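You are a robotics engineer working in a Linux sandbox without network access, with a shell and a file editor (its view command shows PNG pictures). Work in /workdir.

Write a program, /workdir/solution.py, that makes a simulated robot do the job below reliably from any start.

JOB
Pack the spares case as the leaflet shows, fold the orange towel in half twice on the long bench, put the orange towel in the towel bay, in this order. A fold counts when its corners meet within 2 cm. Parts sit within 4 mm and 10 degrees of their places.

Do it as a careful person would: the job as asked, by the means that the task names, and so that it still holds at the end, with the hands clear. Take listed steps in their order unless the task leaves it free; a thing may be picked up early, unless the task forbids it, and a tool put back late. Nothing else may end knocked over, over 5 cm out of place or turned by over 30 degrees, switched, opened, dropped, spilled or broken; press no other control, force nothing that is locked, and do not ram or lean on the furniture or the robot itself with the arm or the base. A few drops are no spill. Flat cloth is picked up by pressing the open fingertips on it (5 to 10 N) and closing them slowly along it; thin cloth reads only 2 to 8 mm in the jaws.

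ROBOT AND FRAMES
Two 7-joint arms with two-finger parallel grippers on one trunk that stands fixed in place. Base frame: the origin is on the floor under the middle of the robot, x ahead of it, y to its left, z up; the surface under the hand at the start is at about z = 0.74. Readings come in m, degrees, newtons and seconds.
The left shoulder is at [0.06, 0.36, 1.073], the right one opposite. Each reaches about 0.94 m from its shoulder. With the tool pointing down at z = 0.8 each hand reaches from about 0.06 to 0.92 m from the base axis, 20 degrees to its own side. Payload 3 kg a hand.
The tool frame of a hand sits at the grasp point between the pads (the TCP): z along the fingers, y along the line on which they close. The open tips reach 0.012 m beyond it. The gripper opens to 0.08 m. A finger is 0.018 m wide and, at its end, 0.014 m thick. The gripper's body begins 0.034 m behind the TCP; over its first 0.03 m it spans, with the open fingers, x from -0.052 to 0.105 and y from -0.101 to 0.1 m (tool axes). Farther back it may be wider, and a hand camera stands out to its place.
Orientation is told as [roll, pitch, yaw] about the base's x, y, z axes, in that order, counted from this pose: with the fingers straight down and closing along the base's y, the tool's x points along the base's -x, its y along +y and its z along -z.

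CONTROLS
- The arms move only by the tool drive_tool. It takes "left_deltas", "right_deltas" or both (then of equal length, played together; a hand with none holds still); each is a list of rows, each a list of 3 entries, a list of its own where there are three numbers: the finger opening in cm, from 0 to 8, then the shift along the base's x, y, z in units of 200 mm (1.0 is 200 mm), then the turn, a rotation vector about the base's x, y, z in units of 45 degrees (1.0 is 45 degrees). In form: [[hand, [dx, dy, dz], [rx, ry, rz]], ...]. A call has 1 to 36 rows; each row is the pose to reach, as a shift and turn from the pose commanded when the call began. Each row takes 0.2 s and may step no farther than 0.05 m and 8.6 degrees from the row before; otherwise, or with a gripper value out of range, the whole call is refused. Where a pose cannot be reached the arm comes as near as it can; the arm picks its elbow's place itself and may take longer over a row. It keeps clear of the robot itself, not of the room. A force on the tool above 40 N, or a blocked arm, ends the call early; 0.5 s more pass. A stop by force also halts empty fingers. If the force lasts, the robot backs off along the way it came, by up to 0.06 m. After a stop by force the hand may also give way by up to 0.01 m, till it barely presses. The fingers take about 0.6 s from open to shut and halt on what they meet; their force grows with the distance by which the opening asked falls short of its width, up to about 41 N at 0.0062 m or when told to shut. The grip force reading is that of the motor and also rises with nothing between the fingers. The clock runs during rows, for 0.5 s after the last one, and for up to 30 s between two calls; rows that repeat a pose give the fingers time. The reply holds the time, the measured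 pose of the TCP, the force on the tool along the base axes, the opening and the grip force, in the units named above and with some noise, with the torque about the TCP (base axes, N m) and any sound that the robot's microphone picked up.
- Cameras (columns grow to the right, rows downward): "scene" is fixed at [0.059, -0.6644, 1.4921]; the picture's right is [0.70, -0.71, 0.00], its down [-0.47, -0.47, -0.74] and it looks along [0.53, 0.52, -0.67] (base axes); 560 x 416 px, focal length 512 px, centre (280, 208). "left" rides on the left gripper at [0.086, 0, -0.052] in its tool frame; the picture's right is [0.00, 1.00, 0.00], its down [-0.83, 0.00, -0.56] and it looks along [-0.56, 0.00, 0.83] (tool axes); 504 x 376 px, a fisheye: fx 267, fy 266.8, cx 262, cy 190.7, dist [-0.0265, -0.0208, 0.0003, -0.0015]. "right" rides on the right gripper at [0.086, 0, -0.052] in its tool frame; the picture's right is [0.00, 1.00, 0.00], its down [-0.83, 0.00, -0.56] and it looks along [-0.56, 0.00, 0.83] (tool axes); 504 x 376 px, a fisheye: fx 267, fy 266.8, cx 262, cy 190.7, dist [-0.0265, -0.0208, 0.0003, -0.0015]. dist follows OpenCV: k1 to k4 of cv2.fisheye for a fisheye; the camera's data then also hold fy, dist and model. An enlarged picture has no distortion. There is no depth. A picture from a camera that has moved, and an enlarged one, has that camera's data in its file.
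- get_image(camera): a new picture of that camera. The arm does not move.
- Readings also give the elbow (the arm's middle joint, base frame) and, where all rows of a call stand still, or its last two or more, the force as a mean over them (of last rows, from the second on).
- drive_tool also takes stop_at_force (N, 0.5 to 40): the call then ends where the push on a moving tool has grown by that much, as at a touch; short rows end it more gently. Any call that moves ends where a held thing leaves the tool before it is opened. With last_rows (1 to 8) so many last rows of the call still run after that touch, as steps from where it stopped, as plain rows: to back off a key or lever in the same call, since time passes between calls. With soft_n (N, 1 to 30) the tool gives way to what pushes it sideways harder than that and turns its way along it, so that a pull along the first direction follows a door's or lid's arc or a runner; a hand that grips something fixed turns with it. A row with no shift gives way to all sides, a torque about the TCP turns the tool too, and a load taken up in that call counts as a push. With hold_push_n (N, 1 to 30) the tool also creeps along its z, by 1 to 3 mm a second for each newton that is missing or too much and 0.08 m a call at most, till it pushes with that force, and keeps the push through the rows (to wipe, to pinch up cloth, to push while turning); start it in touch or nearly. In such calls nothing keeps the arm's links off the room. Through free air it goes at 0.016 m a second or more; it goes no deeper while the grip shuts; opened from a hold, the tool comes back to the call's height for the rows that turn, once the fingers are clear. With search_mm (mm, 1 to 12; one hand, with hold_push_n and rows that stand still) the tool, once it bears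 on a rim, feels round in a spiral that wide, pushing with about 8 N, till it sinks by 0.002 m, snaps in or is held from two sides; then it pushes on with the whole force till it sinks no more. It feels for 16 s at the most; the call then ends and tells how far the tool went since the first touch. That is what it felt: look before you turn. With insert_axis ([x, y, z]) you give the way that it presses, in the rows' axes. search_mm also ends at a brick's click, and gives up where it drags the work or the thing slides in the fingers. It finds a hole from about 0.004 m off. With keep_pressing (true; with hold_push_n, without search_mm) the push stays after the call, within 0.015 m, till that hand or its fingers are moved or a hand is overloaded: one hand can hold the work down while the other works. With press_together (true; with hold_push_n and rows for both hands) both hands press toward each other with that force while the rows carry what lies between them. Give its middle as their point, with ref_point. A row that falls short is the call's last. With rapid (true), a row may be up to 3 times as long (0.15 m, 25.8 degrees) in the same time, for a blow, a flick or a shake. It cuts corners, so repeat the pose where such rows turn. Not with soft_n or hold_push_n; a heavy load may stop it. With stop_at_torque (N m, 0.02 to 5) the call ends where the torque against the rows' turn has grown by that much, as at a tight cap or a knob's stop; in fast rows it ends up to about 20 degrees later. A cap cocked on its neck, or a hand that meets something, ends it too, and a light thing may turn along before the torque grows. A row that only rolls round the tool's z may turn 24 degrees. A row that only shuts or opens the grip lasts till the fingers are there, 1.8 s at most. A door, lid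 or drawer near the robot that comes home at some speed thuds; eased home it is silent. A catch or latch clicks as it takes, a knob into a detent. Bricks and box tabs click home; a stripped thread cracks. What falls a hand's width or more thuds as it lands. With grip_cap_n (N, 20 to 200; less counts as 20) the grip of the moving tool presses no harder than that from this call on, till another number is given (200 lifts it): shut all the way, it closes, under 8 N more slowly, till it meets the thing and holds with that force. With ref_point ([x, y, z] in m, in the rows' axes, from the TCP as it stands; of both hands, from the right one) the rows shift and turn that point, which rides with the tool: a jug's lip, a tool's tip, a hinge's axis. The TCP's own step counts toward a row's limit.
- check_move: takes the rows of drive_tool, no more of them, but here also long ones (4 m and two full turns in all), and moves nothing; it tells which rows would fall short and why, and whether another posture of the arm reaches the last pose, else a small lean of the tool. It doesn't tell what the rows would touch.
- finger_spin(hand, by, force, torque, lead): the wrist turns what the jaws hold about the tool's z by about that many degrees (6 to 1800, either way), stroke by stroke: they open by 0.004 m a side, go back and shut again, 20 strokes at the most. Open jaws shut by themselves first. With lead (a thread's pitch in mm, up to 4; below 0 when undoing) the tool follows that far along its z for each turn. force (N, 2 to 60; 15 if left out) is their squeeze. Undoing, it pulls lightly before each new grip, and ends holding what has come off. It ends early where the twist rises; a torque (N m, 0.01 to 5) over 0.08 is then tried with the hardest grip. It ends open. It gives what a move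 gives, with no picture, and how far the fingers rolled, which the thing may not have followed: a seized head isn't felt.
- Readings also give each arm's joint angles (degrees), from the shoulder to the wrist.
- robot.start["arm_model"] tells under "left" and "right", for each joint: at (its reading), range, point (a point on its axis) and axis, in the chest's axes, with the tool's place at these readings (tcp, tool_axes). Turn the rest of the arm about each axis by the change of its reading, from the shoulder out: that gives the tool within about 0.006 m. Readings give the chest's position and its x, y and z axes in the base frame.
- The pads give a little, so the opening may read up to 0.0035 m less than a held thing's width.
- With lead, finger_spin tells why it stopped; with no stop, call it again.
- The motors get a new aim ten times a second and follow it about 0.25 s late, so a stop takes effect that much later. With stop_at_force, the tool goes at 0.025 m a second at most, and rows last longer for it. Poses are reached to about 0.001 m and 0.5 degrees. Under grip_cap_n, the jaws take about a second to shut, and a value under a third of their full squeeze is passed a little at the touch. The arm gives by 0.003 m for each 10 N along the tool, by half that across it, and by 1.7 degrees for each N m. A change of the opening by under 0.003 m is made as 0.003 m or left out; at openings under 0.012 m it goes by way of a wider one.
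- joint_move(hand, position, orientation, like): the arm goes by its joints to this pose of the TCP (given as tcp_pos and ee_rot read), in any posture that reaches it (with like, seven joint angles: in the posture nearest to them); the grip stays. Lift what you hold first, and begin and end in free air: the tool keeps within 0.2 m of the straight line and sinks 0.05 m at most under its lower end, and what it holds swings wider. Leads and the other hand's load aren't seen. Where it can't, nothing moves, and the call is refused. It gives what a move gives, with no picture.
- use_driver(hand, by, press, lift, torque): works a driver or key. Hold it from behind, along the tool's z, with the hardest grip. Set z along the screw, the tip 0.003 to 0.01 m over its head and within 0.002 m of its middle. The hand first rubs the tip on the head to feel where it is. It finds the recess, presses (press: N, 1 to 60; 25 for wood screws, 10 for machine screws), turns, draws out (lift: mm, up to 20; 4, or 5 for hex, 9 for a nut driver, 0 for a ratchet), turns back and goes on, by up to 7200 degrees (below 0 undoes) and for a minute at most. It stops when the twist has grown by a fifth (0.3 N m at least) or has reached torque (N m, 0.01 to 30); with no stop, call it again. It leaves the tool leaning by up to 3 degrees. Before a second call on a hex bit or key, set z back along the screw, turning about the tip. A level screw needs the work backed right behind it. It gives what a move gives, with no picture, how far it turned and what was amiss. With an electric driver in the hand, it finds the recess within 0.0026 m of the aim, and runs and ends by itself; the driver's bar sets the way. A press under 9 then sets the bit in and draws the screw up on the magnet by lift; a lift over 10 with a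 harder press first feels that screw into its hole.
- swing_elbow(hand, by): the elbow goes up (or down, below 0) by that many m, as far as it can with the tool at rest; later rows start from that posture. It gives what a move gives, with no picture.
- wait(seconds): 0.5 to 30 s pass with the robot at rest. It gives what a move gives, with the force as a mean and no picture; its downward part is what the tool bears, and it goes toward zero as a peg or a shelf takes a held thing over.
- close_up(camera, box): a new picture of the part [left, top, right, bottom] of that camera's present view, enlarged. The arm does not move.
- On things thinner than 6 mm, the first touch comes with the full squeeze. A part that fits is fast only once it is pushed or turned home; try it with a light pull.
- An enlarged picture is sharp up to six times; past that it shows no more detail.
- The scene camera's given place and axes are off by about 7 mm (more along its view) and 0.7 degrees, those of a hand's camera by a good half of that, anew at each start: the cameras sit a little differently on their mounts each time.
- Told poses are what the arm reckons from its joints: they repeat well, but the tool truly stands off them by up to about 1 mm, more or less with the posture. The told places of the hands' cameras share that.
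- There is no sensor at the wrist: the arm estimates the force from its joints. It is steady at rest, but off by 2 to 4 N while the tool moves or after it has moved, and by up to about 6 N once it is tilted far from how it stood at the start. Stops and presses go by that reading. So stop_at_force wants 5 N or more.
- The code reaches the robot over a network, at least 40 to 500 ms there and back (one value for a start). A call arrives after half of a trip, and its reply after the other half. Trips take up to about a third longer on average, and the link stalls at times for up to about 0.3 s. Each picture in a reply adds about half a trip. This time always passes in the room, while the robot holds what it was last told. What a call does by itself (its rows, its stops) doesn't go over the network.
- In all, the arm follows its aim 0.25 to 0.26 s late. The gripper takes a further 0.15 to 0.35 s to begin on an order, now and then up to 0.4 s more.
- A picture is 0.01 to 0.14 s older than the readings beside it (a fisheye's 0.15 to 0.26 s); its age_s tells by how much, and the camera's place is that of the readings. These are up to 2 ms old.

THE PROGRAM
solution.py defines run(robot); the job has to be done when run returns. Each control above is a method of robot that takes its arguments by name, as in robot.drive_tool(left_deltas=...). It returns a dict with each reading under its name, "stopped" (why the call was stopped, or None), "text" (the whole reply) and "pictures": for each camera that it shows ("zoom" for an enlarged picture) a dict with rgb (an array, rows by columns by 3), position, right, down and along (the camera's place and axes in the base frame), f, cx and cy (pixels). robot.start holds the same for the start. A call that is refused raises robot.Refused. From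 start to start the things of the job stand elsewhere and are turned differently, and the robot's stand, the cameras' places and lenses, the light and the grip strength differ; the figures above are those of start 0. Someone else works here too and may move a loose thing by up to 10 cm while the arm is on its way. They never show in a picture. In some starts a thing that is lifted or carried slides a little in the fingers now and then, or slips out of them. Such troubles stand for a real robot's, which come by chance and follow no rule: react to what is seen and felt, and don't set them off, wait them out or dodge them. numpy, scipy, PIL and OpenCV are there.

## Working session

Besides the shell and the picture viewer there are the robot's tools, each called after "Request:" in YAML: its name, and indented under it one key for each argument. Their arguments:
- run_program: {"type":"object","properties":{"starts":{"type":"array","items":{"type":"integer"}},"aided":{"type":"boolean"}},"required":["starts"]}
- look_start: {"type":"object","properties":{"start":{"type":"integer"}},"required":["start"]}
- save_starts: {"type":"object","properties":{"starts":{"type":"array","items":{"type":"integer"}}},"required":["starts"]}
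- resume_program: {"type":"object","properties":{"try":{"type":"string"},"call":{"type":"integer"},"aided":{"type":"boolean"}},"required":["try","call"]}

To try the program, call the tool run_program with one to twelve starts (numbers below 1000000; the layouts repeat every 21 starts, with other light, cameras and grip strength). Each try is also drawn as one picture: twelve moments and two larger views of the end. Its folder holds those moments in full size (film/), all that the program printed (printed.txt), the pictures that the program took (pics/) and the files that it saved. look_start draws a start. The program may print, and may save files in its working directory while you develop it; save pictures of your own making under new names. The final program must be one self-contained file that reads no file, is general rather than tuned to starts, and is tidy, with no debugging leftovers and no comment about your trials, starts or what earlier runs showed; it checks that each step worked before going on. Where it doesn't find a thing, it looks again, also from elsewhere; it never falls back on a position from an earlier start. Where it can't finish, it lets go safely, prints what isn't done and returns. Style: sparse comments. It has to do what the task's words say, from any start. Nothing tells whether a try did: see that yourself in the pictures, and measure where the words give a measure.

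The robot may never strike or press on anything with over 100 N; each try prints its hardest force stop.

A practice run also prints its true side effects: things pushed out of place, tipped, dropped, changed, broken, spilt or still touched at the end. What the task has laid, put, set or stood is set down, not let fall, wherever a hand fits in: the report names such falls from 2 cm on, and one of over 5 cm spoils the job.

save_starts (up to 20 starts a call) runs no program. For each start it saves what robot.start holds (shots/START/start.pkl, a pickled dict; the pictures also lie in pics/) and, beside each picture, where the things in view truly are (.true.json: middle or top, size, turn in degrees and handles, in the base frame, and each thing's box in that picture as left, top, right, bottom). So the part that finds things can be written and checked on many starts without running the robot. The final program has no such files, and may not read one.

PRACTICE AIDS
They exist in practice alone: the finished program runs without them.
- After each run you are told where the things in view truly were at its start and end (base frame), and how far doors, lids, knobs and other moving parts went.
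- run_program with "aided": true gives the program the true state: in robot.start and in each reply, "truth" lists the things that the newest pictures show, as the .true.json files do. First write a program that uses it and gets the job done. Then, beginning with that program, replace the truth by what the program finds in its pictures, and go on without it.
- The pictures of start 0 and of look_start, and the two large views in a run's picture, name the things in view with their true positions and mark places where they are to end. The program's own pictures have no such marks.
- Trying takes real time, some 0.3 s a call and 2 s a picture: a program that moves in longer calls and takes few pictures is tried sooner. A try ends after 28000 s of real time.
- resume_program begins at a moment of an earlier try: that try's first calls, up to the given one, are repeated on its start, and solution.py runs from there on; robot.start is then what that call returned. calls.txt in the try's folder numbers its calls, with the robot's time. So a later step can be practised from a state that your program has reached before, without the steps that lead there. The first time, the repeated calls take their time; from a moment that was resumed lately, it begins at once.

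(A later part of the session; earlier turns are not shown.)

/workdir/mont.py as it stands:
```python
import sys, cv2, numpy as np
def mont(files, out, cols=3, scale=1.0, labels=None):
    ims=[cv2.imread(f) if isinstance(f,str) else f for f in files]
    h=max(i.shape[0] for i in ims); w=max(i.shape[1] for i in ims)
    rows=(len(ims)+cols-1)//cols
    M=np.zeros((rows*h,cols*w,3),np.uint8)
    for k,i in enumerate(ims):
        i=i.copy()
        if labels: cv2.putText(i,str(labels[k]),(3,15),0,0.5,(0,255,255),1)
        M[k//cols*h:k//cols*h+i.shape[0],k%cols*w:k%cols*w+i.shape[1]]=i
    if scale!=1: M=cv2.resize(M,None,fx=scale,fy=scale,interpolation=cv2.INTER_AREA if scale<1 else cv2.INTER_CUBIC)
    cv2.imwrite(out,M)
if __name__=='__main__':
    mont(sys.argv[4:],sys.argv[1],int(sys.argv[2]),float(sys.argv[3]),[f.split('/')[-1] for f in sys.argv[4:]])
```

```bash
cd /workdir && grep -v ' confirm \| find \| held \| case sup\|unwind\|picked\|placed\|PLAN t\|PACKED\|lower left\|FEEL' runs/099_start19/log.txt | cut -c1-200; cat src/90_job.py; cat src/60_cloth.py
```

```text
[214] INSPECT
[220] INSPECTED [] t=455
[220] END linesp 1.8/0 sealpo 0.8/0 greapo 1.0/0 moutmo 1.6/0 markbe 2.0/0 defobo 1.3/0 valvin 1.4/0 valvst 1.8/0 inflni 2.0/0 torcba 0.9/0
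[220] HOME (array([ 0.54 , -0.076,  0.74 ]), np.float64(90.06985907048931))
[226] LOOK 1 t=475 [ 0.663 -0.082] sides [194 202 223 183] stray 70 TRUE d [102 124 152 168 246 250] z [ 3 15  3 24]
[226]   spread_by_edge False
[230]   lift True [('r', [0.759, -0.125], 0.0051)]
[230]   lay to [ 0.552 -0.07 ] 90 sense -1 span 0.00
[233]   spread_by_tip None
[239] LOOK 1 t=508 [ 0.519 -0.081] sides [263 274 259 247] stray 28 TRUE d [221 255 265 265 333 376] z [  8   7   3 -12]
[247]   lift True [('l', [0.675, -0.063], 0.0046), ('r', [0.519, -0.214], 0.0046)]
[247]   lay to [ 0.551 -0.07 ] 90 sense 1 span 0.24
[252]   spread_by_edge True
[259] LOOK 1 t=562 [ 0.557 -0.071] sides [276 279 278 275] stray 7 TRUE d [267 275 275 276 386 387] z [3 5 3 3]
[259]   plan cost 0.99 way -179 end 91
[259]   FLAT sil-true [[1, -2], [0, -3]]
[264]   lift True [('l', [0.673, 0.037], 0.0046), ('r', [0.676, -0.176], 0.0076)]
[274] LOOK 2 t=599 [ 0.489 -0.067] sides [291 139 283 132] stray 12 TRUE d [ 14  16 263 275 276 288] z [14 10  3  3]
[274]   STRIP est [[11, -6], [17, 4]] gap 13.1 TRUE [[12, -8], [13, 10]] A moved [[-1, -3], [-2, -4]] err [[-1, -3], [-1, -1], [3, -2], [-1, 4]]
[279]   lift True [('l', [0.484, -0.186], 0.0071)]
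[289] LOOK 4 t=643 [0.493 0.024] sides [165 142 154 131] stray 5 TRUE d [12 13 29 40 41 52] z [11  7  3 19]
[289]   STACK est [[11, -6], [41, -8], [33, -2]] gap 41.8 41.8 TRUE [[11, -7], [51, -13], [39, -14]] gap 52.4 A'-aim [30, -5] A moved [-4, 3]
[289]   spread_by_edge False
[297]   lift False [('l', [0.45, -0.026], 0.0444)]
[297]   spread_by_tip None
[297] FOLD FAILED t=673
[304] LOOK 1 t=688 [0.486 0.015] sides [170 136 154 148] stray 12 TRUE d [13 15 23 35 38 50] z [11  6  4 18]
[304]   spread_by_edge False
[309]   lift True [('l', [0.522, -0.035], 0.0048)]
[309]   lay to [ 0.552 -0.07 ] 90 sense -1 span 0.00
[312]   spread_by_tip None
[319] LOOK 1 t=737 [ 0.483 -0.076] sides [199 158 180 167] stray 45 TRUE d [ 49  51  67 122 135 161] z [5 6 3 2]
[319]   spread_by_edge False
[327]   lift False [('l', [0.509, -0.151], 0.0453)]
[327]   spread_by_tip None
[334] LOOK 1 t=778 [ 0.487 -0.081] sides [173 174 199 169] stray 30 TRUE d [ 48  51  67 128 142 167] z [3 6 3 3]
[334]   spread_by_edge False
[342]   lift False [('l', [0.513, -0.16], 0.0449)]
[342]   spread_by_tip None
[349] LOOK 1 t=817 [ 0.49  -0.089] sides [178 174 199 165] stray 34 TRUE d [ 49  51  67 130 144 169] z [3 6 3 3]
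[349]   spread_by_edge False
[357]   lift False [('l', [0.519, -0.168], 0.0449)]
[357]   spread_by_tip None
[364] LOOK 1 t=856 [ 0.493 -0.096] sides [182 173 199 165] stray 36 TRUE d [ 49  50  68 134 149 173] z [3 6 3 3]
[364]   spread_by_edge False
[372]   lift False [('l', [0.524, -0.176], 0.0444)]
[372]   spread_by_tip None
[379] LOOK 1 t=897 [ 0.499 -0.104] sides [197 159 192 175] stray 41 TRUE d [ 49  50  67 134 151 174] z [3 6 3 3]
[379]   spread_by_edge False
[387]   lift False [('l', [0.531, -0.185], 0.0449)]
[387]   spread_by_tip None
[394] LOOK 1 t=939 [ 0.504 -0.113] sides [187 163 197 174] stray 38 TRUE d [ 49  52  68 133 150 174] z [3 6 3 3]
[394]   spread_by_edge False
[402]   lift False [('l', [0.538, -0.193], 0.0449)]
[402]   spread_by_tip None
[409] LOOK 1 t=981 [ 0.509 -0.122] sides [189 161 196 174] stray 40 TRUE d [ 49  50  67 133 150 173] z [3 6 3 3]
[409]   spread_by_edge False
[417]   lift False [('l', [0.548, -0.201], 0.0449)]
[417]   spread_by_tip None
[424] LOOK 1 t=1017 [ 0.515 -0.13 ] sides [188 159 198 175] stray 38 TRUE d [ 49  50  67 133 150 174] z [3 6 3 3]
[424]   spread_by_edge False
[431]   lift False [('r', [0.555, -0.207], 0.0453)]
[431]   spread_by_tip None
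[437] LOOK 1 t=1047 [ 0.52  -0.137] sides [191 157 197 177] stray 39 TRUE d [ 49  51  68 135 153 176] z [3 6 3 3]
[437]   spread_by_edge False
[444]   lift False [('r', [0.563, -0.213], 0.0449)]
[444]   spread_by_tip None
[450] LOOK 1 t=1078 [ 0.526 -0.144] sides [189 161 199 174] stray 39 TRUE d [ 50  51  68 133 151 175] z [3 6 3 3]
[450]   spread_by_edge False
[457]   lift False [('r', [0.57, -0.22], 0.0449)]
[457]   spread_by_tip None
[463] LOOK 1 t=1109 [ 0.533 -0.15 ] sides [188 163 201 175] stray 39 TRUE d [ 49  52  68 135 155 177] z [3 6 3 3]
[463]   spread_by_edge False
[470]   lift False [('r', [0.582, -0.224], 0.0451)]
[470]   spread_by_tip None
[476] LOOK 1 t=1140 [ 0.541 -0.157] sides [176 197 160 199] stray 45 TRUE d [ 50  51  68 138 158 181] z [3 6 3 3]
[476]   spread_by_edge False
[483]   lift False [('r', [0.596, -0.225], 0.0449)]
[483]   spread_by_tip None
[489] LOOK 1 t=1166 [ 0.548 -0.162] sides [173 202 163 209] stray 48 TRUE d [ 49  50  67 148 170 191] z [3 6 3 3]
[497]   lift True [('l', [0.471, -0.107], 0.0046), ('r', [0.611, -0.243], 0.0037)]
[497]   lay to [ 0.551 -0.07 ] 90 sense 1 span 0.24
[502]   spread_by_edge True
[510] LOOK 1 t=1230 [ 0.611 -0.041] sides [220 234 239  78] stray 25 TRUE d [119 122 141 179 203 232] z [3 7 3 3]
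[510]   spread_by_edge False
[515]   lift True [('l', [0.521, -0.06], 0.0051)]
[515]   lay to [ 0.552 -0.07 ] 90 sense -1 span 0.00
[518]   spread_by_tip None
[525] LOOK 1 t=1277 [ 0.525 -0.067] sides [322 171 288 140] stray 55 TRUE d [119 121 163 184 262 347] z [12  5  3  9]
[525]   spread_by_edge False
[530]   lift True [('l', [0.399, -0.061], 0.0048)]
[530]   lay to [ 0.552 -0.07 ] 90 sense -1 span 0.00
[533]   spread_by_tip None
[533] TROUBLE in spread : the towel does not come to lie flat
[533] TROUBLE in fold_twice : the towel does not come to lie flat
[547] LOOK 1 t=1327 [ 0.527 -0.074] sides [266 261 228 233] stray 62 TRUE d [162 167 185 197 269 363] z [3 5 3 7]
[553]   lift True [('l', [0.564, 0.027], 0.0055), ('r', [0.676, -0.091], 0.0046)]
[553]   lay to [ 0.551 -0.07 ] 90 sense 1 span 0.24
[558]   spread_by_edge True
[565] LOOK 1 t=1383 [ 0.554 -0.068] sides [278 279 278 271] stray 7 TRUE d [266 271 275 277 383 387] z [ 3 10  8  8]
[565]   plan cost 0.93 way 0 end 93
[565]   FLAT sil-true [[1, -2], [4, -1]]
[570]   lift True [('l', [0.441, 0.041], 0.0076), ('r', [0.44, -0.176], 0.0046)]
[580] LOOK 2 t=1422 [ 0.626 -0.061] sides [131 285 144 289] stray 13 TRUE d [ 15  23 257 271 276 289] z [3 7 9 6]
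[580]   STRIP est [[29, -4], [17, 1]] gap 29.5 TRUE [[13, -6], [18, 14]] A moved [[2, 5], [-3, -9]] err [[-3, -2], [12, 0], [-1, 0], [0, 13]]
[587]   lift True [('l', [0.658, 0.064], 0.0053), ('r', [0.684, -0.187], 0.0046)]
[587]   lay to [ 0.551 -0.055] 90 sense 1 span 0.25
[591]   spread_by_edge True
[591] FOLD FAILED t=1456
[598] LOOK 1 t=1469 [ 0.611 -0.046] sides [248 179 301 138] stray 42 TRUE d [ 19 159 160 188 268 280] z [3 4 6 6]
[604]   lift True [('l', [0.659, 0.076], 0.0041), ('r', [0.649, -0.15], 0.0051)]
[604]   lay to [ 0.551 -0.07 ] 90 sense 1 span 0.23
[606] END linesp 1.8/0 sealpo 0.8/0 greapo 1.0/0 moutmo 1.6/0 markbe 2.0/0 defobo 1.3/0 valvin 1.4/0 valvst 1.8/0 inflni 2.0/0 torcba 0.9/0
[606] END towel TRUE d [245 251 262 277 364 369] z [3 3 3 3] t 1503.2 real 2078.876973628998
# ---------------------------------------------------------------- the job

def clear_hands(rig):
    """Set down whatever a hand still holds, and take both hands away."""
    for hand in SIDE:
        if rig.asked[hand] == 0:
            p, R = rig.pose(hand)
            if rig.opening(hand) > 0.002:
                rig.move(hand, (at(p, BENCH + 0.025), R), stop_at_force=8)
            rig.set_grip([hand], [min(rig.opening(hand) + 0.03, 0.08)] * 3)
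    rig.park(*SIDE)


def fold_and_stow(rig, site, packer):
    towel = Towel(rig, site)
    for attempt in range(12):
        try:
            folded = towel.fold_twice(0.017 + 0.0003 * attempt)
            if folded:
                packer.survey_case()
                if towel.put_away(*folded, 0.02):
                    site.towel = np.zeros((0, 3))
                    return True
        except FAULTS as trouble:
            print(f"Starting on the towel again: {trouble}.")
            clear_hands(rig)
            towel.place = look_round(rig, lambda mosaic: find_towel(mosaic, site.bench)).mean(0)
    return False


def run(robot):
    rig, parts, stowed = Rig(robot), SHAPES, False
    try:
        calibrate(rig)
        site = look_round(rig, find_site)
        packer = Packer(rig, site)
        packer.survey()
        parts = packer.pack_all()
        stowed = fold_and_stow(rig, site, packer)
        if not parts:
            packer.inspect()
            parts = packer.pack_all() if packer.unpacked() else []
    except (*FAULTS, robot.Refused) as trouble:
        print(f"Stopped: {trouble}.")
    try:
        clear_hands(rig)
    except (*FAULTS, robot.Refused) as trouble:
        print(f"The hands may not be clear: {trouble}.")
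    undone = [f"packing the {shape.name}" for shape in parts] + ["folding and stowing the towel"] * (not stowed)
    print("Not done: " + ", ".join(undone) + "." if undone else "Done.")
# ---------------------------------------------------------------- seeing the towel

EDGE, LAYER = 0.275, 0.006


def sides(corners):
    return norm(corners - np.roll(corners, 1, axis=0))


def onto(outline, point, way):
    """A point moved along a way onto an outline."""
    return point + (outline[norm(outline - point).argmin()] - point) @ way * way


class Corner:
    """A tip of the towel's outline: the directions and lengths of its two edges, and how like a real corner it is."""

    def __init__(self, point, ways, lengths, score):
        self.point, self.ways, self.lengths, self.score = point, ways, lengths, score
        self.inward = unit(ways[0] + ways[1])


class Cloth:
    """The towel from above: its outline, and its height over the bench from the parallax of its weave."""
    CELL, HALF, PITCH = 0.00125, 0.27, 0.002

    def __init__(self, views, middle, level):
        self.views = views
        steps = np.arange(-self.HALF, self.HALF, self.CELL)
        self.origin = middle[:2] - self.HALF
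        self.xy = np.dstack(np.meshgrid(middle[0] + steps, middle[1] + steps))
        votes, sights, bench, kinds, weaves = 0, 0, True, [], []
        for view in views:
            pixels = view.project(self.plane(level))
            tone = view.tone() - wood_tone(view.sample(view.tone(), pixels)[view.sees(pixels)])
            orange = (tone[..., 0] > 0.15) & (tone[..., 1] < 0.05) & (tone[..., 1] > -0.75)
            wood = norm(tone[..., :2]) < 0.1
            plain = ndimage.binary_erosion(orange, iterations=3) | ndimage.binary_erosion(wood, iterations=5)
            grey = np.log(np.float32(view.rgb).mean(-1) + 5)
            weaves.append(np.tanh((blur(grey, 0.7) - blur(grey, 2.2)) / 0.015) * (plain & ~view.hidden))
            kinds.append((orange, wood))
        self.align(views, [weave * orange for weave, (orange, _) in zip(weaves, kinds)], level)
        for view, (orange, wood) in zip(views, kinds):
            pixels = view.project(self.plane(level))
            seen = view.sees(pixels)
            votes += seen * view.sample(np.float32(orange), pixels)
            sights += seen
            bench &= seen & (view.sample(np.float32(wood), pixels) > 0.5)
        mask = cv2.morphologyEx(np.uint8(votes > 0.6 * sights), cv2.MORPH_OPEN, np.ones((3, 3)))
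        contours, _ = cv2.findContours(mask, cv2.RETR_EXTERNAL, cv2.CHAIN_APPROX_NONE)
        contour = max(contours, key=cv2.contourArea, default=None)
        self.area = 0 if contour is None else cv2.contourArea(contour) * self.CELL ** 2
        if self.area < 0.004:
            raise Trouble("the towel is not in sight")
        self.mask = cv2.drawContours(np.zeros_like(mask), [contour], 0, 1, -1) > 0
        self.whole = not (ndimage.binary_dilation(self.mask, iterations=3) & ~ndimage.binary_erosion(sights > 0)).any()
        self.centre = at(self.xy[self.mask].mean(0), BENCH)
        self.outline = self.trace(self.origin + contour[:, 0] * self.CELL)
        self.height = self.relief(views, weaves, ndimage.binary_erosion(bench, iterations=16))
        self.corners = self.find_corners()

    def plane(self, height):
        return np.dstack([self.xy, np.full(self.xy.shape[:2], BENCH + height)])

    def align(self, views, weaves, level):
        """Shift the cameras a little, so that the weave moves only along the lines between them."""
        layers = [np.float32(view.sample(weave, view.project(self.plane(level)))) for view, weave in zip(views, weaves)]
        rows, errors = np.zeros((3, 3, 3)), []
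        for row, (i, j) in zip(rows, itertools.combinations(range(3), 2)):
            match = cv2.matchTemplate(layers[i], layers[j][16:-16, 16:-16], cv2.TM_CCORR)
            match = cv2.resize(match, None, fx=5, fy=5, interpolation=cv2.INTER_CUBIC)
            shift = at((np.array(cv2.minMaxLoc(match)[3]) - 82) / 5 * self.CELL, 0)
            row[j] = unit(np.cross(UP, views[j].eye - views[i].eye))
            row[i] = -row[j]
            errors.append(shift @ row[j])
        if np.abs(errors).max() < 0.007:
            for view, shift in zip(views, np.linalg.lstsq(rows.reshape(3, 9), errors)[0].reshape(3, 3)):
                view.eye = view.eye + shift

    def trace(self, points):
        """Evenly spaced points, anticlockwise."""
        if cv2.contourArea(np.float32(points), True) < 0:
            points = points[::-1]
        points = ndimage.gaussian_filter1d(points, 1.2, axis=0, mode="wrap")
        run = np.r_[0, np.cumsum(norm(np.diff(points, axis=0)))]
        even = np.arange(0, run[-1], self.PITCH)
        return np.c_[np.interp(even, run, points[:, 0]), np.interp(even, run, points[:, 1]), np.full(len(even), BENCH)]

    def relief(self, views, weaves, wood):
        levels = np.arange(-0.008, 0.052, 0.0015)
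        match = []
        for level in levels:
            layers = [view.sample(weave, view.project(self.plane(level))) for view, weave in zip(views, weaves)]
            power = sum(layer ** 2 for layer in layers)
            agreement = blur(sum(layers) ** 2 - power, 3.2) / (blur(power, 3.2) + 0.05)
            match.append(agreement + 0.7 * blur(agreement, 8))
        match = np.array(match)
        fine = np.arange(levels[0], 0.008, 0.0002)
        on_wood = ndimage.map_coordinates(match[:, wood].sum(1), [(fine - levels[0]) / 0.0015])
        return ndimage.median_filter(levels[match.argmax(0)], 5) - fine[on_wood.argmax()]

    def read(self, grid, points):
        cells = np.rint((np.asarray(points)[..., :2] - self.origin) / self.CELL).astype(int).clip(0, len(grid) - 1)
        return grid[cells[..., 1], cells[..., 0]]

    def find_corners(self):
        line = self.outline
        ahead, behind = (unit(np.roll(line, -k, axis=0) - line) for k in (11, -11))
        tip = np.where(np.cross(ahead, behind)[:, 2] > 0, angle(ahead, behind), 180)
        corners = []
        for i in np.nonzero((tip < 128) & (tip == ndimage.minimum_filter1d(tip, 17, mode="wrap")))[0]:
            edges = [line[(i + sign * np.arange(140)) % len(line)] for sign in (1, -1)]
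            ways = [unit(side[13:20].mean(0) - side[3:8].mean(0)) for side in edges]
            point = line[i] - 0.001 * unit(ways[0] + ways[1])
            lengths, rough = [], 0
            for side, way in zip(edges, ways):
                along = unit(side[8:] - side[:-8])
                bent = angle(along[2:], unit(side[10:] - point)) > 28
                lengths.append(norm(side[(bent.argmax() if bent.any() else 130) + 6] - point))
                rough += np.abs((side[2:20] - point) @ np.cross(UP, way)).mean()
            patch = [point + a * ways[0] + b * ways[1] for a in (0.01, 0.02, 0.03) for b in (0.01, 0.02, 0.03)]
            thick = max(np.median(self.read(self.height, patch)) - 0.007, 0)
            score = np.exp(-((angle(*ways) - 90) / 20) ** 2 - (rough / 0.006) ** 2) / (1 + (thick / 0.005) ** 2)
            corners.append(Corner(point, ways, lengths, score))
        return corners

    def quad(self):
        """Corners of the four straight sides that fit the outline, and how far the outline strays from them."""
        line = self.outline[:, :2]
        box = cv2.boxPoints(cv2.minAreaRect(np.float32(line))).astype(float)
        lines = []
        for a, b in zip(box, np.roll(box, -1, axis=0)):
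            along = unit(b - a)
            run, off = (line - a) @ along / norm(b - a), np.abs((line - a) @ [-along[1], along[0]])
            near = line[(run > 0.1) & (run < 0.9) & (off < 0.03)]
            if len(near) < 10:
                return np.c_[box, np.full(4, BENCH)], 1.0
            vx, vy, x, y = cv2.fitLine(np.float32(near), cv2.DIST_L1, 0, 1e-4, 1e-3).ravel()
            lines.append([-vy, vx, vx * y - vy * x])
        lines = np.array(lines, float)
        corners = np.array([np.linalg.lstsq(lines[[i - 1, i], :2], lines[[i - 1, i], 2])[0] for i in range(4)])
        stray = max(norm(line - corners[:, None]).min(1).max(), np.abs(line @ lines[:, :2].T - lines[:, 2]).min(1).max())
        return np.c_[corners, np.full(4, BENCH)], stray

    def oblong(self, short, long):
        """Whether the outline is a fair rectangle of about this size."""
        corners, stray = self.quad()
        lengths = np.sort(sides(corners))
        return stray < 0.02 and np.abs(lengths - [short, short, long, long]).max() < 0.028

    def square(self):
        """The four tips of the towel if it lies flat, else None."""
        corners, stray = self.quad()
        if stray < 0.014 and len(self.corners) > 3:
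            tips = np.array([corner.point for corner in self.corners])
            tips = tips[norm(tips - corners[:, None]).argmin(1)]
            if norm(tips - corners).max() < 0.018 and sides(tips).min() > 0.925 * EDGE:
                return tips
        return None

    def tips(self, ways, level):
        """At the corner that two ways point to: how far along each the top layer's tip lies, and the outermost tip."""
        corner = self.outline[(self.outline @ ways.sum(0)).argmax()]
        outer = (self.outline[norm(self.outline - corner) < 0.024] @ ways.T).max(0) - 0.001
        top = outer.copy()
        for k in (0, 1, 0):
            top[k] = outer[k]
            top[k] -= self.top_edge(at(top @ ways, BENCH + level), -ways[k], -ways[1 - k]) + 0.001
        return top, outer

    def top_edge(self, origin, inward, along):
        """How far inward from a point the edge of the top layer lies: the first sharp line met on the way out."""
        depths, slants = np.arange(0.06, -0.016, -0.0005), np.linspace(-0.35, 0.35, 15)
        run = np.linspace(0.006, 0.034, 40)
        points = origin + (depths[:, None] + slants[:, None, None] * run)[..., None] * inward + run[:, None] * along
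        power = 0
        for view in self.views:
            tone = view.sample(view.tone(), view.project(points)).mean(2)
            fine, broad = (ndimage.gaussian_filter1d(tone, width, axis=1, order=1) for width in (1.2, 3))
            power += ndimage.maximum_filter1d(((fine - broad) ** 2).sum(-1), 3, axis=1)
        strength = np.sqrt(power.max(0))
        peaks = (strength == ndimage.maximum_filter1d(strength, 11)) & (strength > 4 * np.percentile(strength, 35))
        return depths[peaks.argmax()]
```

```bash
cd /workdir; cat exp_full.py; cat packlog.py; cat build.py
```

```text
_run=run
LIMIT=1500
_get=Spy.__getattr__
def _limited(s,name):
    if s.__dict__.get('time',0)>LIMIT: raise SystemExit('dev limit')
    return _get(s,name)
Spy.__getattr__=_limited
def run(robot):
    robot=spy(robot)
    try: _run(robot)
    finally: verdict(); log('END towel',_tc(),'t',robot.time,'real',time.time()-T0)
import re
def _tr(shape):
    t=[t for n,t in SPY[0].T.items() if n.endswith(shape.name)]
    return t[0] if t else None
def _d(part):
    if not part: return None
    t=_tr(part.shape); s='%s c%s tilt %.1f'%(part.shape.name,np.round(part.centre,4),part.tilt())
    if hasattr(part,'rest'): s+=' sc %.2f con %.2f m %.2f odds %.2f'%(part.score,part.contour,part.match,part.rest.odds)
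    s+=' sup %.2f'%part.support
    if t: s+=' | err %s ttilt %s'%(np.round((part.centre-t['centre'])*1000,1),t['tilt'])
    return s
def _wrap(owner,name,after,before=None):
    f=getattr(owner,name) if owner else globals()[name]
    def g(*a,**k):
        if before: before(*a,**k)
        try: r=f(*a,**k)
        except Trouble as e:
            log('TROUBLE in',name,':',e); raise
        except Exception as e:
            import traceback; log('EXCEPTION in',name,traceback.format_exc()[-600:]); raise
        if after: after(r,*a,**k)
        return r
    setattr(owner,name,g) if owner else globals().__setitem__(name,g)
PARTS=open('parts.pkl','wb')
def _keep(kind,part,views):
    if part: pickle.dump((kind,part.shape.name,part.centre,part.axes,[v.n for v in views]),PARTS); PARTS.flush()
_wrap(None,'settle',lambda r,p,rest,views,reaches: (log('  confirm',_d(r)),_keep('confirm',r,views)) if len(reaches)==4 else None)
_wrap(None,'find_part',lambda r,sh,site,views,*a: (log('  find',sh.name,_d(r)),_keep('find',r,views)))
_wrap(None,'fit_held',lambda r,p,v,k: log('  held None') if not r else (log('  held',_d(r),'shift(tool)',np.round((r.centre-p.centre)@v.tool[1]*1000,1),'swing %.1f'%angle(r.axis,p.axis),'con %.2f'%contour(r,[v])[0]),_keep('held',r,[v])))
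def _slab(r,slab,*a,**k):
    t=SPY[0].T.get('yellow spares case')
    if slab.half[0]==CASE_HALF[0]: log('  case sup %.2f'%r[1],'shift',np.round((r[0].world(FOAM_MIDDLE)-slab.world(FOAM_MIDDLE))[:2]*1000,1),'%.2f'%(r[0].yaw-slab.yaw),t and np.round((r[0].centre-t['centre'])[:2]*1000,1))
_wrap(None,'snap_slab',_slab)
def _mv(m,site,terrain,part,*a):
    if not m: return log('PLAN none',_d(part))
    log('PLAN t=%.0f'%SPY[0].time,part.shape.name,m.hand,'cost %.2f'%m.cost,'hold',np.round(m.hold.p[0]*1000+[0,0,part.shape.height*500]),'pitch %.0f'%(angle(m.hold.R[0][:,2],-UP)*np.sign(m.hold.R[0][2,0])),'w %.1f'%(m.hold.width[0]*1000),'case' if m.goals.in_case else 'bench',np.round(m.pose[0],3),np.round(m.goal[0],3))
_wrap(None,'plan_move',_mv)
_wrap(Packer,'lower',lambda r,s,h,*a,**k: (r or s.rig.now['stopped']) and log('  lower left %.1f'%(r*1000),s.rig.now[h+'_wrist_force'],(s.rig.now['stopped'] or '')[:70]))
_wrap(Packer,'pick',lambda r,s,p,t,m: log('  picked' if r else '  not picked','%.1f'%(s.rig.opening(m.hand)*1000)))
_wrap(Packer,'place',lambda r,s,*a: log('  placed',_d(r)))
_wrap(Packer,'search',None,lambda s,sh: log('SEARCH',sh.name))
_wrap(Packer,'pack',lambda r,s,sh: log('PACKED' if sh in s.packed else 'FAILED',sh.name,'t=%.0f'%SPY[0].time))
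_wrap(Packer,'feel_in',lambda r,s,h,pose: log('  FEEL left %.1f'%(r*1000),np.round((s.rig.pose(h)[0]-pose[0])*1000,1),s.rig.now[h+'_wrist_force'],s.rig.now['stopped'],[l for l in s.rig.now['text'].split('\n') if not re.match(r'(left|right|time|chest)[_ ]',l)]))
_wrap(Packer,'inspect',lambda r,s: (log('INSPECTED',[x.name for x in s.unpacked()],'t=%.0f'%SPY[0].time),verdict()),lambda s: log('INSPECT'))
_wrap(None,'orient',lambda r,p,v: r is not p and log('  FLIPPED',p.shape.name))
def _tc():
    t=SPY[0].T.get('orange towel')
    if not t: return ''
    C=np.array(t['own_corners']); D=np.sort(norm(C[:,None,:2]-C[:,:2])[np.triu_indices(4,1)])*1000
    return 'TRUE d %s z %s'%(np.round(D).astype(int),np.round((C[:,2]-BENCH)*1000).astype(int))
def _lk(c,s,layers=1):
    q,stray=c.quad(); log('LOOK',layers,'t=%.0f'%SPY[0].time,np.round(c.centre[:2],3),'sides',np.round(norm(q-np.roll(q,1,0))*1000).astype(int),'stray %.0f'%(stray*1000),_tc())
_wrap(Towel,'look',_lk)
for _n in ('spread_by_edge','spread_by_tip','in_bay','put_away'): _wrap(Towel,_n,lambda r,*a,_n=_n: log(' ',_n,r))
_wrap(Towel,'lay_end',lambda r,s,sense,span,w,l,*a: log('  lay to',np.round(r[0]-(l/2-.028)*bearing(r[1]-90*sense),3)[:2],round(r[1]),'sense',sense,'span %.2f'%span))
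_wrap(Towel,'find_home',lambda r,s: log('HOME',r))
_wrap(Towel,'plan_folds',lambda r,s,c,o: sys._getframe(2).f_code.co_name=='spread' and log('  plan cost %.2f'%r[0],'way',round(heading(r[1][1].mean(0)-c.mean(0))),'end',round(heading(r[1][1][0]-r[1][1][1]))))
IDX=[None]
def _C(): return np.array(SPY[0].T['orange towel']['own_corners']) if 'orange towel' in SPY[0].T else None
def _uv(s,d): return np.round(np.asarray(d)@s.ways.T*1000).astype(int).tolist()
def _spr(r,s):
    C=_C()
    if C is not None:
        lo=r[1]; a,a2=norm(C-lo[:,None]).argmin(1); rest=[k for k in range(4) if k not in (a,a2)]; b,b2=sorted(rest,key=lambda k: norm(C[k]-C[a])); IDX[0]=[a,b,b2,a2],C
        log('  FLAT sil-true',np.round((lo-C[[a,a2]])[:,:2]*1000).astype(int).tolist())
_wrap(Towel,'spread',_spr)
def _mm(a): return np.round(np.asarray(a)*1000).astype(int).tolist()
def _st(r,s,c,lo):
    t=''
    if IDX[0] and _C() is not None: k,C0=IDX[0]; T=_C()[k]@s.ways.T; t='TRUE %s A moved %s err %s'%(_mm([T[1]-T[0],T[2]-T[3]]),_mm(T[[0,3]]-C0[k][[0,3]]@s.ways.T),_mm(r-T))
    AIM[0]=s.folded(r); log('  STRIP est',_mm([r[1]-r[0],r[2]-r[3]]),'gap %.1f'%(s.gap(AIM[0])*1000),t)
_wrap(Towel,'strip_tips',_st)
AIM=[None]
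def _tt(r,s,c,tips,fixed,level):
    t=''
    if IDX[0] and _C() is not None: T=_C()[IDX[0][0]]@s.ways.T; t="TRUE %s gap %.1f"%(_mm(T[1:]-T[0]),s.gap(T,0)*1000)+(" A'-aim %s A moved %s"%(_mm(T[3]-tips[3]),_mm(T[0]-tips[0])) if fixed else '')
    log('  STACK est',_mm(r[1:]-r[0]),'gap %.1f %.1f'%(s.gap(r,0)*1000,s.gap(r)*1000),t)
_wrap(Towel,'stack_tips',_tt)
_wrap(Towel,'lift',lambda r,s,poses,*a: log('  lift',r,[(h[0],np.round(poses[h][0][:2],3).tolist(),s.rig.opening(h)) for h in poses]))
_wrap(Towel,'fold_twice',lambda r,s,*a: log('FOLDED' if r else 'FOLD FAILED','t=%.0f'%SPY[0].time))
def verdict():
    T=SPY[0].T; t=T.get('yellow spares case')
    if not t: return
    c=Slab(t['centre'],t['yaw'],CASE_HALF); out=[]
    for sh in SHAPES:
        p=_tr(sh)
        if p: out.append('%s %.1f/%d'%(sh.name.split()[0][:4]+sh.name.split()[-1][:2],norm(c.local(np.array(p['centre']))-at(sh.pocket,FLOOR+sh.height/2))*1000,p['tilt']))
    log('END',*out)
_unw=Rig.unwind
def _unw2(s,h,p,R):
    q=s.now[h+'_joint angles']; t=SPY[0].time; r=_unw(s,h,p,R); log('  unwind',h,r,np.round(q).astype(int),'->',np.round(s.now[h+'_joint angles']).astype(int),'%.1fs'%(SPY[0].time-t)); return r
Rig.unwind=_unw2
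_drv=Rig.drive
def _drv2(s,rows,**o):
    r=_drv(s,rows,**o)
    if r=='out of reach': log('  SHORT',sys._getframe(2).f_code.co_name,re.findall(r'(\w+) hand out of reach.*?\((row.*?degrees)',s.now['text']))
    return r
Rig.drive=_drv2
import sys,glob
def build(tail=None,out='/workdir/solution.py'):
    s='\n\n'.join(open(f).read().strip('\n')+'\n' for f in sorted(glob.glob('/workdir/src/*.py')))
    open('/workdir/sol.py','w').write(s)
    if tail: s+='\n\n'+open('/workdir/devtail.py').read()+'\n\n'+open('/workdir/packlog.py').read()+'\n\n'+open(tail).read()
    open(out,'w').write(s)
if __name__=='__main__':
    if len(sys.argv)>1 and sys.argv[1]=='lib': build(None,'/dev/null')
    else: build(sys.argv[1] if len(sys.argv)>1 else None)
```

```bash
cd /workdir && cat tmp/dr.py; python3 tmp/dr.py 099_start19 319 328 | cut -c1-220; cat tmp/c1.py; cat dv.py
```

```text
import sys,ast,re
run,a,b=sys.argv[1],int(sys.argv[2]),int(sys.argv[3])
for l in open('/workdir/runs/%s/drive.txt'%run):
    n=int(l.split()[0])
    if a<=n<=b:
        m=re.match(r"(\d+) ([\d.]+) \d+ (\[\(.*?\]\)\]) (\{.*?\})(.*)",l)
        H=ast.literal_eval(m.group(3))
        print(n,m.group(2),' | '.join('%s%d %s %s F%s o%.1f g%.0f'%(h[0],h[1],[round(x*1000) for x in h[2]],[round(x) for x in h[3]],[round(x) for x in h[4]],h[5]*1000,h[6]) for h in H).replace(', ',','),m.group(4).replace("'",''),m.group(5)[:int(sys.argv[4]) if len(sys.argv)>4 else 60])
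320 742.0 r14 [399,-631,1050] [0,0,0] F[0,1,0] o79.8 g0 {}   
321 747.1 l21 [508,-151,790] [0,0,-126] F[-1,0,-1] o45.1 g0 {}   
322 749.5 l4 [509,-151,760] [0,0,-126] F[0,2,1] o42.8 g0 {stop_at_force: 6}  stopped in row 4 (left hand): the force on the tool changed
323 759.2 l12 [508,-152,758] [0,0,-126] F[0,1,7] o0.9 g1 {hold_push_n: 7}   
324 761.3 l3 [508,-151,778] [0,0,-126] F[1,1,-2] o0.5 g0 {}   
325 762.2 l1 [508,-152,764] [0,0,-126] F[1,2,-1] o0.7 g0 {}   
326 764.3 l6 [508,-152,764] [0,0,-126] F[1,2,-2] o45.3 g0 {}   
327 765.6 l3 [508,-152,900] [0,0,-126] F[0,1,-2] o45.3 g0 {}   
328 770.0 l18 [400,631,1049] [0,0,0] F[1,0,-2] o45.3 g0 {}   
import sys; sys.path.insert(0,'/workdir')
from dv import *
ims=[];labs=[]
for a in sys.argv[1:]:
    run,ns=a.split(':'); V=views(run)
    for n in map(int,ns.split(',')):
        vs=[v for v in V if n-5<v.n<=n]
        for v in vs[:1]+vs[-1:]:
            im=bgr(v).copy()
            for c in v.truth['orange towel']['own_corners']:
                u=v.project(np.array(c)); cv2.circle(im,(int(u[0]),int(u[1])),2,(0,255,0),-1)
            ims.append(im); labs.append('%s %d'%(run,v.n))
mont(ims,'/workdir/tmp/o.png',4,.75,labs)
import pickle, glob, cv2, numpy as np
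from mont import mont
import sol
def folder(run): return run if run.startswith('/') else sorted(glob.glob('/workdir/runs/'+run+'*'),key=len)[0]
def views(run):
    run=folder(run)
    out=[]; f=open(run+'/views.pkl','rb')
    while True:
        try: r=pickle.load(f)
        except EOFError: break
        d=r['data']; d['rgb']=cv2.imdecode(d['rgb'],1); v=sol.View(d,r['mount'])
        v.mount=r['mount']; v.hand,v.tool,v.opening,v.n,v.truth,v.by,v.aim,v.radius=r['hand'],r['tool'],r['opening'],r['n'],r['truth'],r['by'],r['centre'],r['radius']
        out.append(v)
    return out
def bgr(v): return np.ascontiguousarray(v.rgb[:,:,::-1])
def shape_of(name): return [s for s in sol.SHAPES if name.endswith(s.name)][0]
def overlay(part,v,size=200,half=None,draw=True):
    d=sol.norm(v.eye-part.centre); half=half or max(part.shape.height/2,part.shape.radius)*1.25+.004; h=v.focal[0]*half/d
    u=v.project(part.centre); k=size/2/h
    im=cv2.warpAffine(bgr(v),np.array([[k,0,size/2-k*u[0]],[0,k,size/2-k*u[1]]]),(size,size),flags=cv2.INTER_CUBIC)
    if draw:
      P,_=part.outline(v.eye)
      for q in (v.project(part.world(P))-u)*k+size/2: cv2.circle(im,(int(q[0]*16),int(q[1]*16)),10,(0,255,0) if part.shape.key!='green' else (0,0,255),-1,cv2.LINE_AA,4)
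    return im
def calibrated(s,run='010'):
    V=views(f'/workdir/runs/{run}_start{s}')
    for h,ks in (('left',(2,4,6)),('right',(3,5,7))):
        m,_=sol.fit_mount([V[k] for k in ks])
        for v in V:
            if v.hand==h: v.remount(m); sol.hide_hand(v); v.mount=m
    return V
def topview(v,P=None,half=.24,size=300,marks=True):
    P=v.aim if P is None else P; g=np.linspace(half,-half,size); X,Y=np.meshgrid(P[0]+g,P[1]+g,indexing='ij')
    im=np.ascontiguousarray(v.sample(bgr(v),v.project(np.dstack([X,Y,0*X+.746]))))
    if marks and 'orange towel' in v.truth:
        for k,c in enumerate(v.truth['orange towel']['own_corners']):
            q=v.eye+(c-v.eye)*(v.eye[2]-.746)/(v.eye[2]-c[2]); cv2.circle(im,(int((P[1]+half-q[1])/2/half*size),int((P[0]+half-q[0])/2/half*size)),3,(0,255,0) if c[2]<.746 else (255,0,0),1)
    return im
def clothpic(c,v,size=400,half=.24):
    im=topview(v,c.centre,half,size); P=c.centre
    px=lambda q: (int((P[1]+half-q[1])/2/half*size),int((P[0]+half-q[0])/2/half*size))
    g=np.linspace(half,-half,size); X,Y=np.meshgrid(P[0]+g,P[1]+g,indexing='ij'); W=np.dstack([X,Y])
    H=cv2.applyColorMap(np.uint8((c.read(c.height,W)/.03).clip(0,1)*255),cv2.COLORMAP_JET)*c.read(c.mask,W)[...,None]
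    for k in c.corners:
        for w,l in zip(k.ways,k.lengths): cv2.line(H,px(k.point),px(k.point+w*l),(255,255,255) if k.score>.3 else (110,110,110),1)
        cv2.putText(H,'%.2f'%k.score,px(k.point-.02*k.inward+[0,.02,0]),0,.4,(255,255,255),1)
    cv2.putText(H,'%.4f %s'%(c.area,c.whole),(3,12),0,.4,(255,255,255),1)
    return np.hstack([im,H])
def cloths(run,by='look'):
    V=[v for v in views(run) if v.by==by]
    for v in V: sol.hide_hand(v)
    return [(sol.Cloth(V[i:i+3],V[i].aim,.0042*{.24:1,.27:1,.2:2}.get(V[i].radius,4)),V[i+2]) for i in range(0,len(V)-2,3)]
def tsite(T):
    S=lambda n,half,k='centre': sol.Slab(T[n][k],T[n]['yaw'],half) if n in T else None
    return sol.Site(S('long bench',sol.BENCH_HALF,'top'),S('spares board',sol.BOARD_HALF),S('yellow spares case',sol.CASE_HALF),S('spares leaflet',sol.LEAFLET_HALF),{})

def surveyed(run):
    V=views(run); M={}
    for h in sol.SIDE:
        M[h],sup=sol.fit_mount([v for v in V[:6] if v.hand==h])
        for v in V:
            if v.hand==h: v.remount(M[h]); sol.hide_hand(v); v.sup=sup
    return V,M

def dataset(s):
    run,site,M=pickle.load(open('/workdir/tmp/sites.pkl','rb'))[s]; V=views(run)
    for v in V: v.remount(M[v.hand]); sol.hide_hand(v)
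    return V,site,V[-1].truth
def tpart(T,sh): return [t for n,t in T.items() if n.endswith(sh.name)][0]
LAYOUTS=[s for s in range(21) if s!=2]
```

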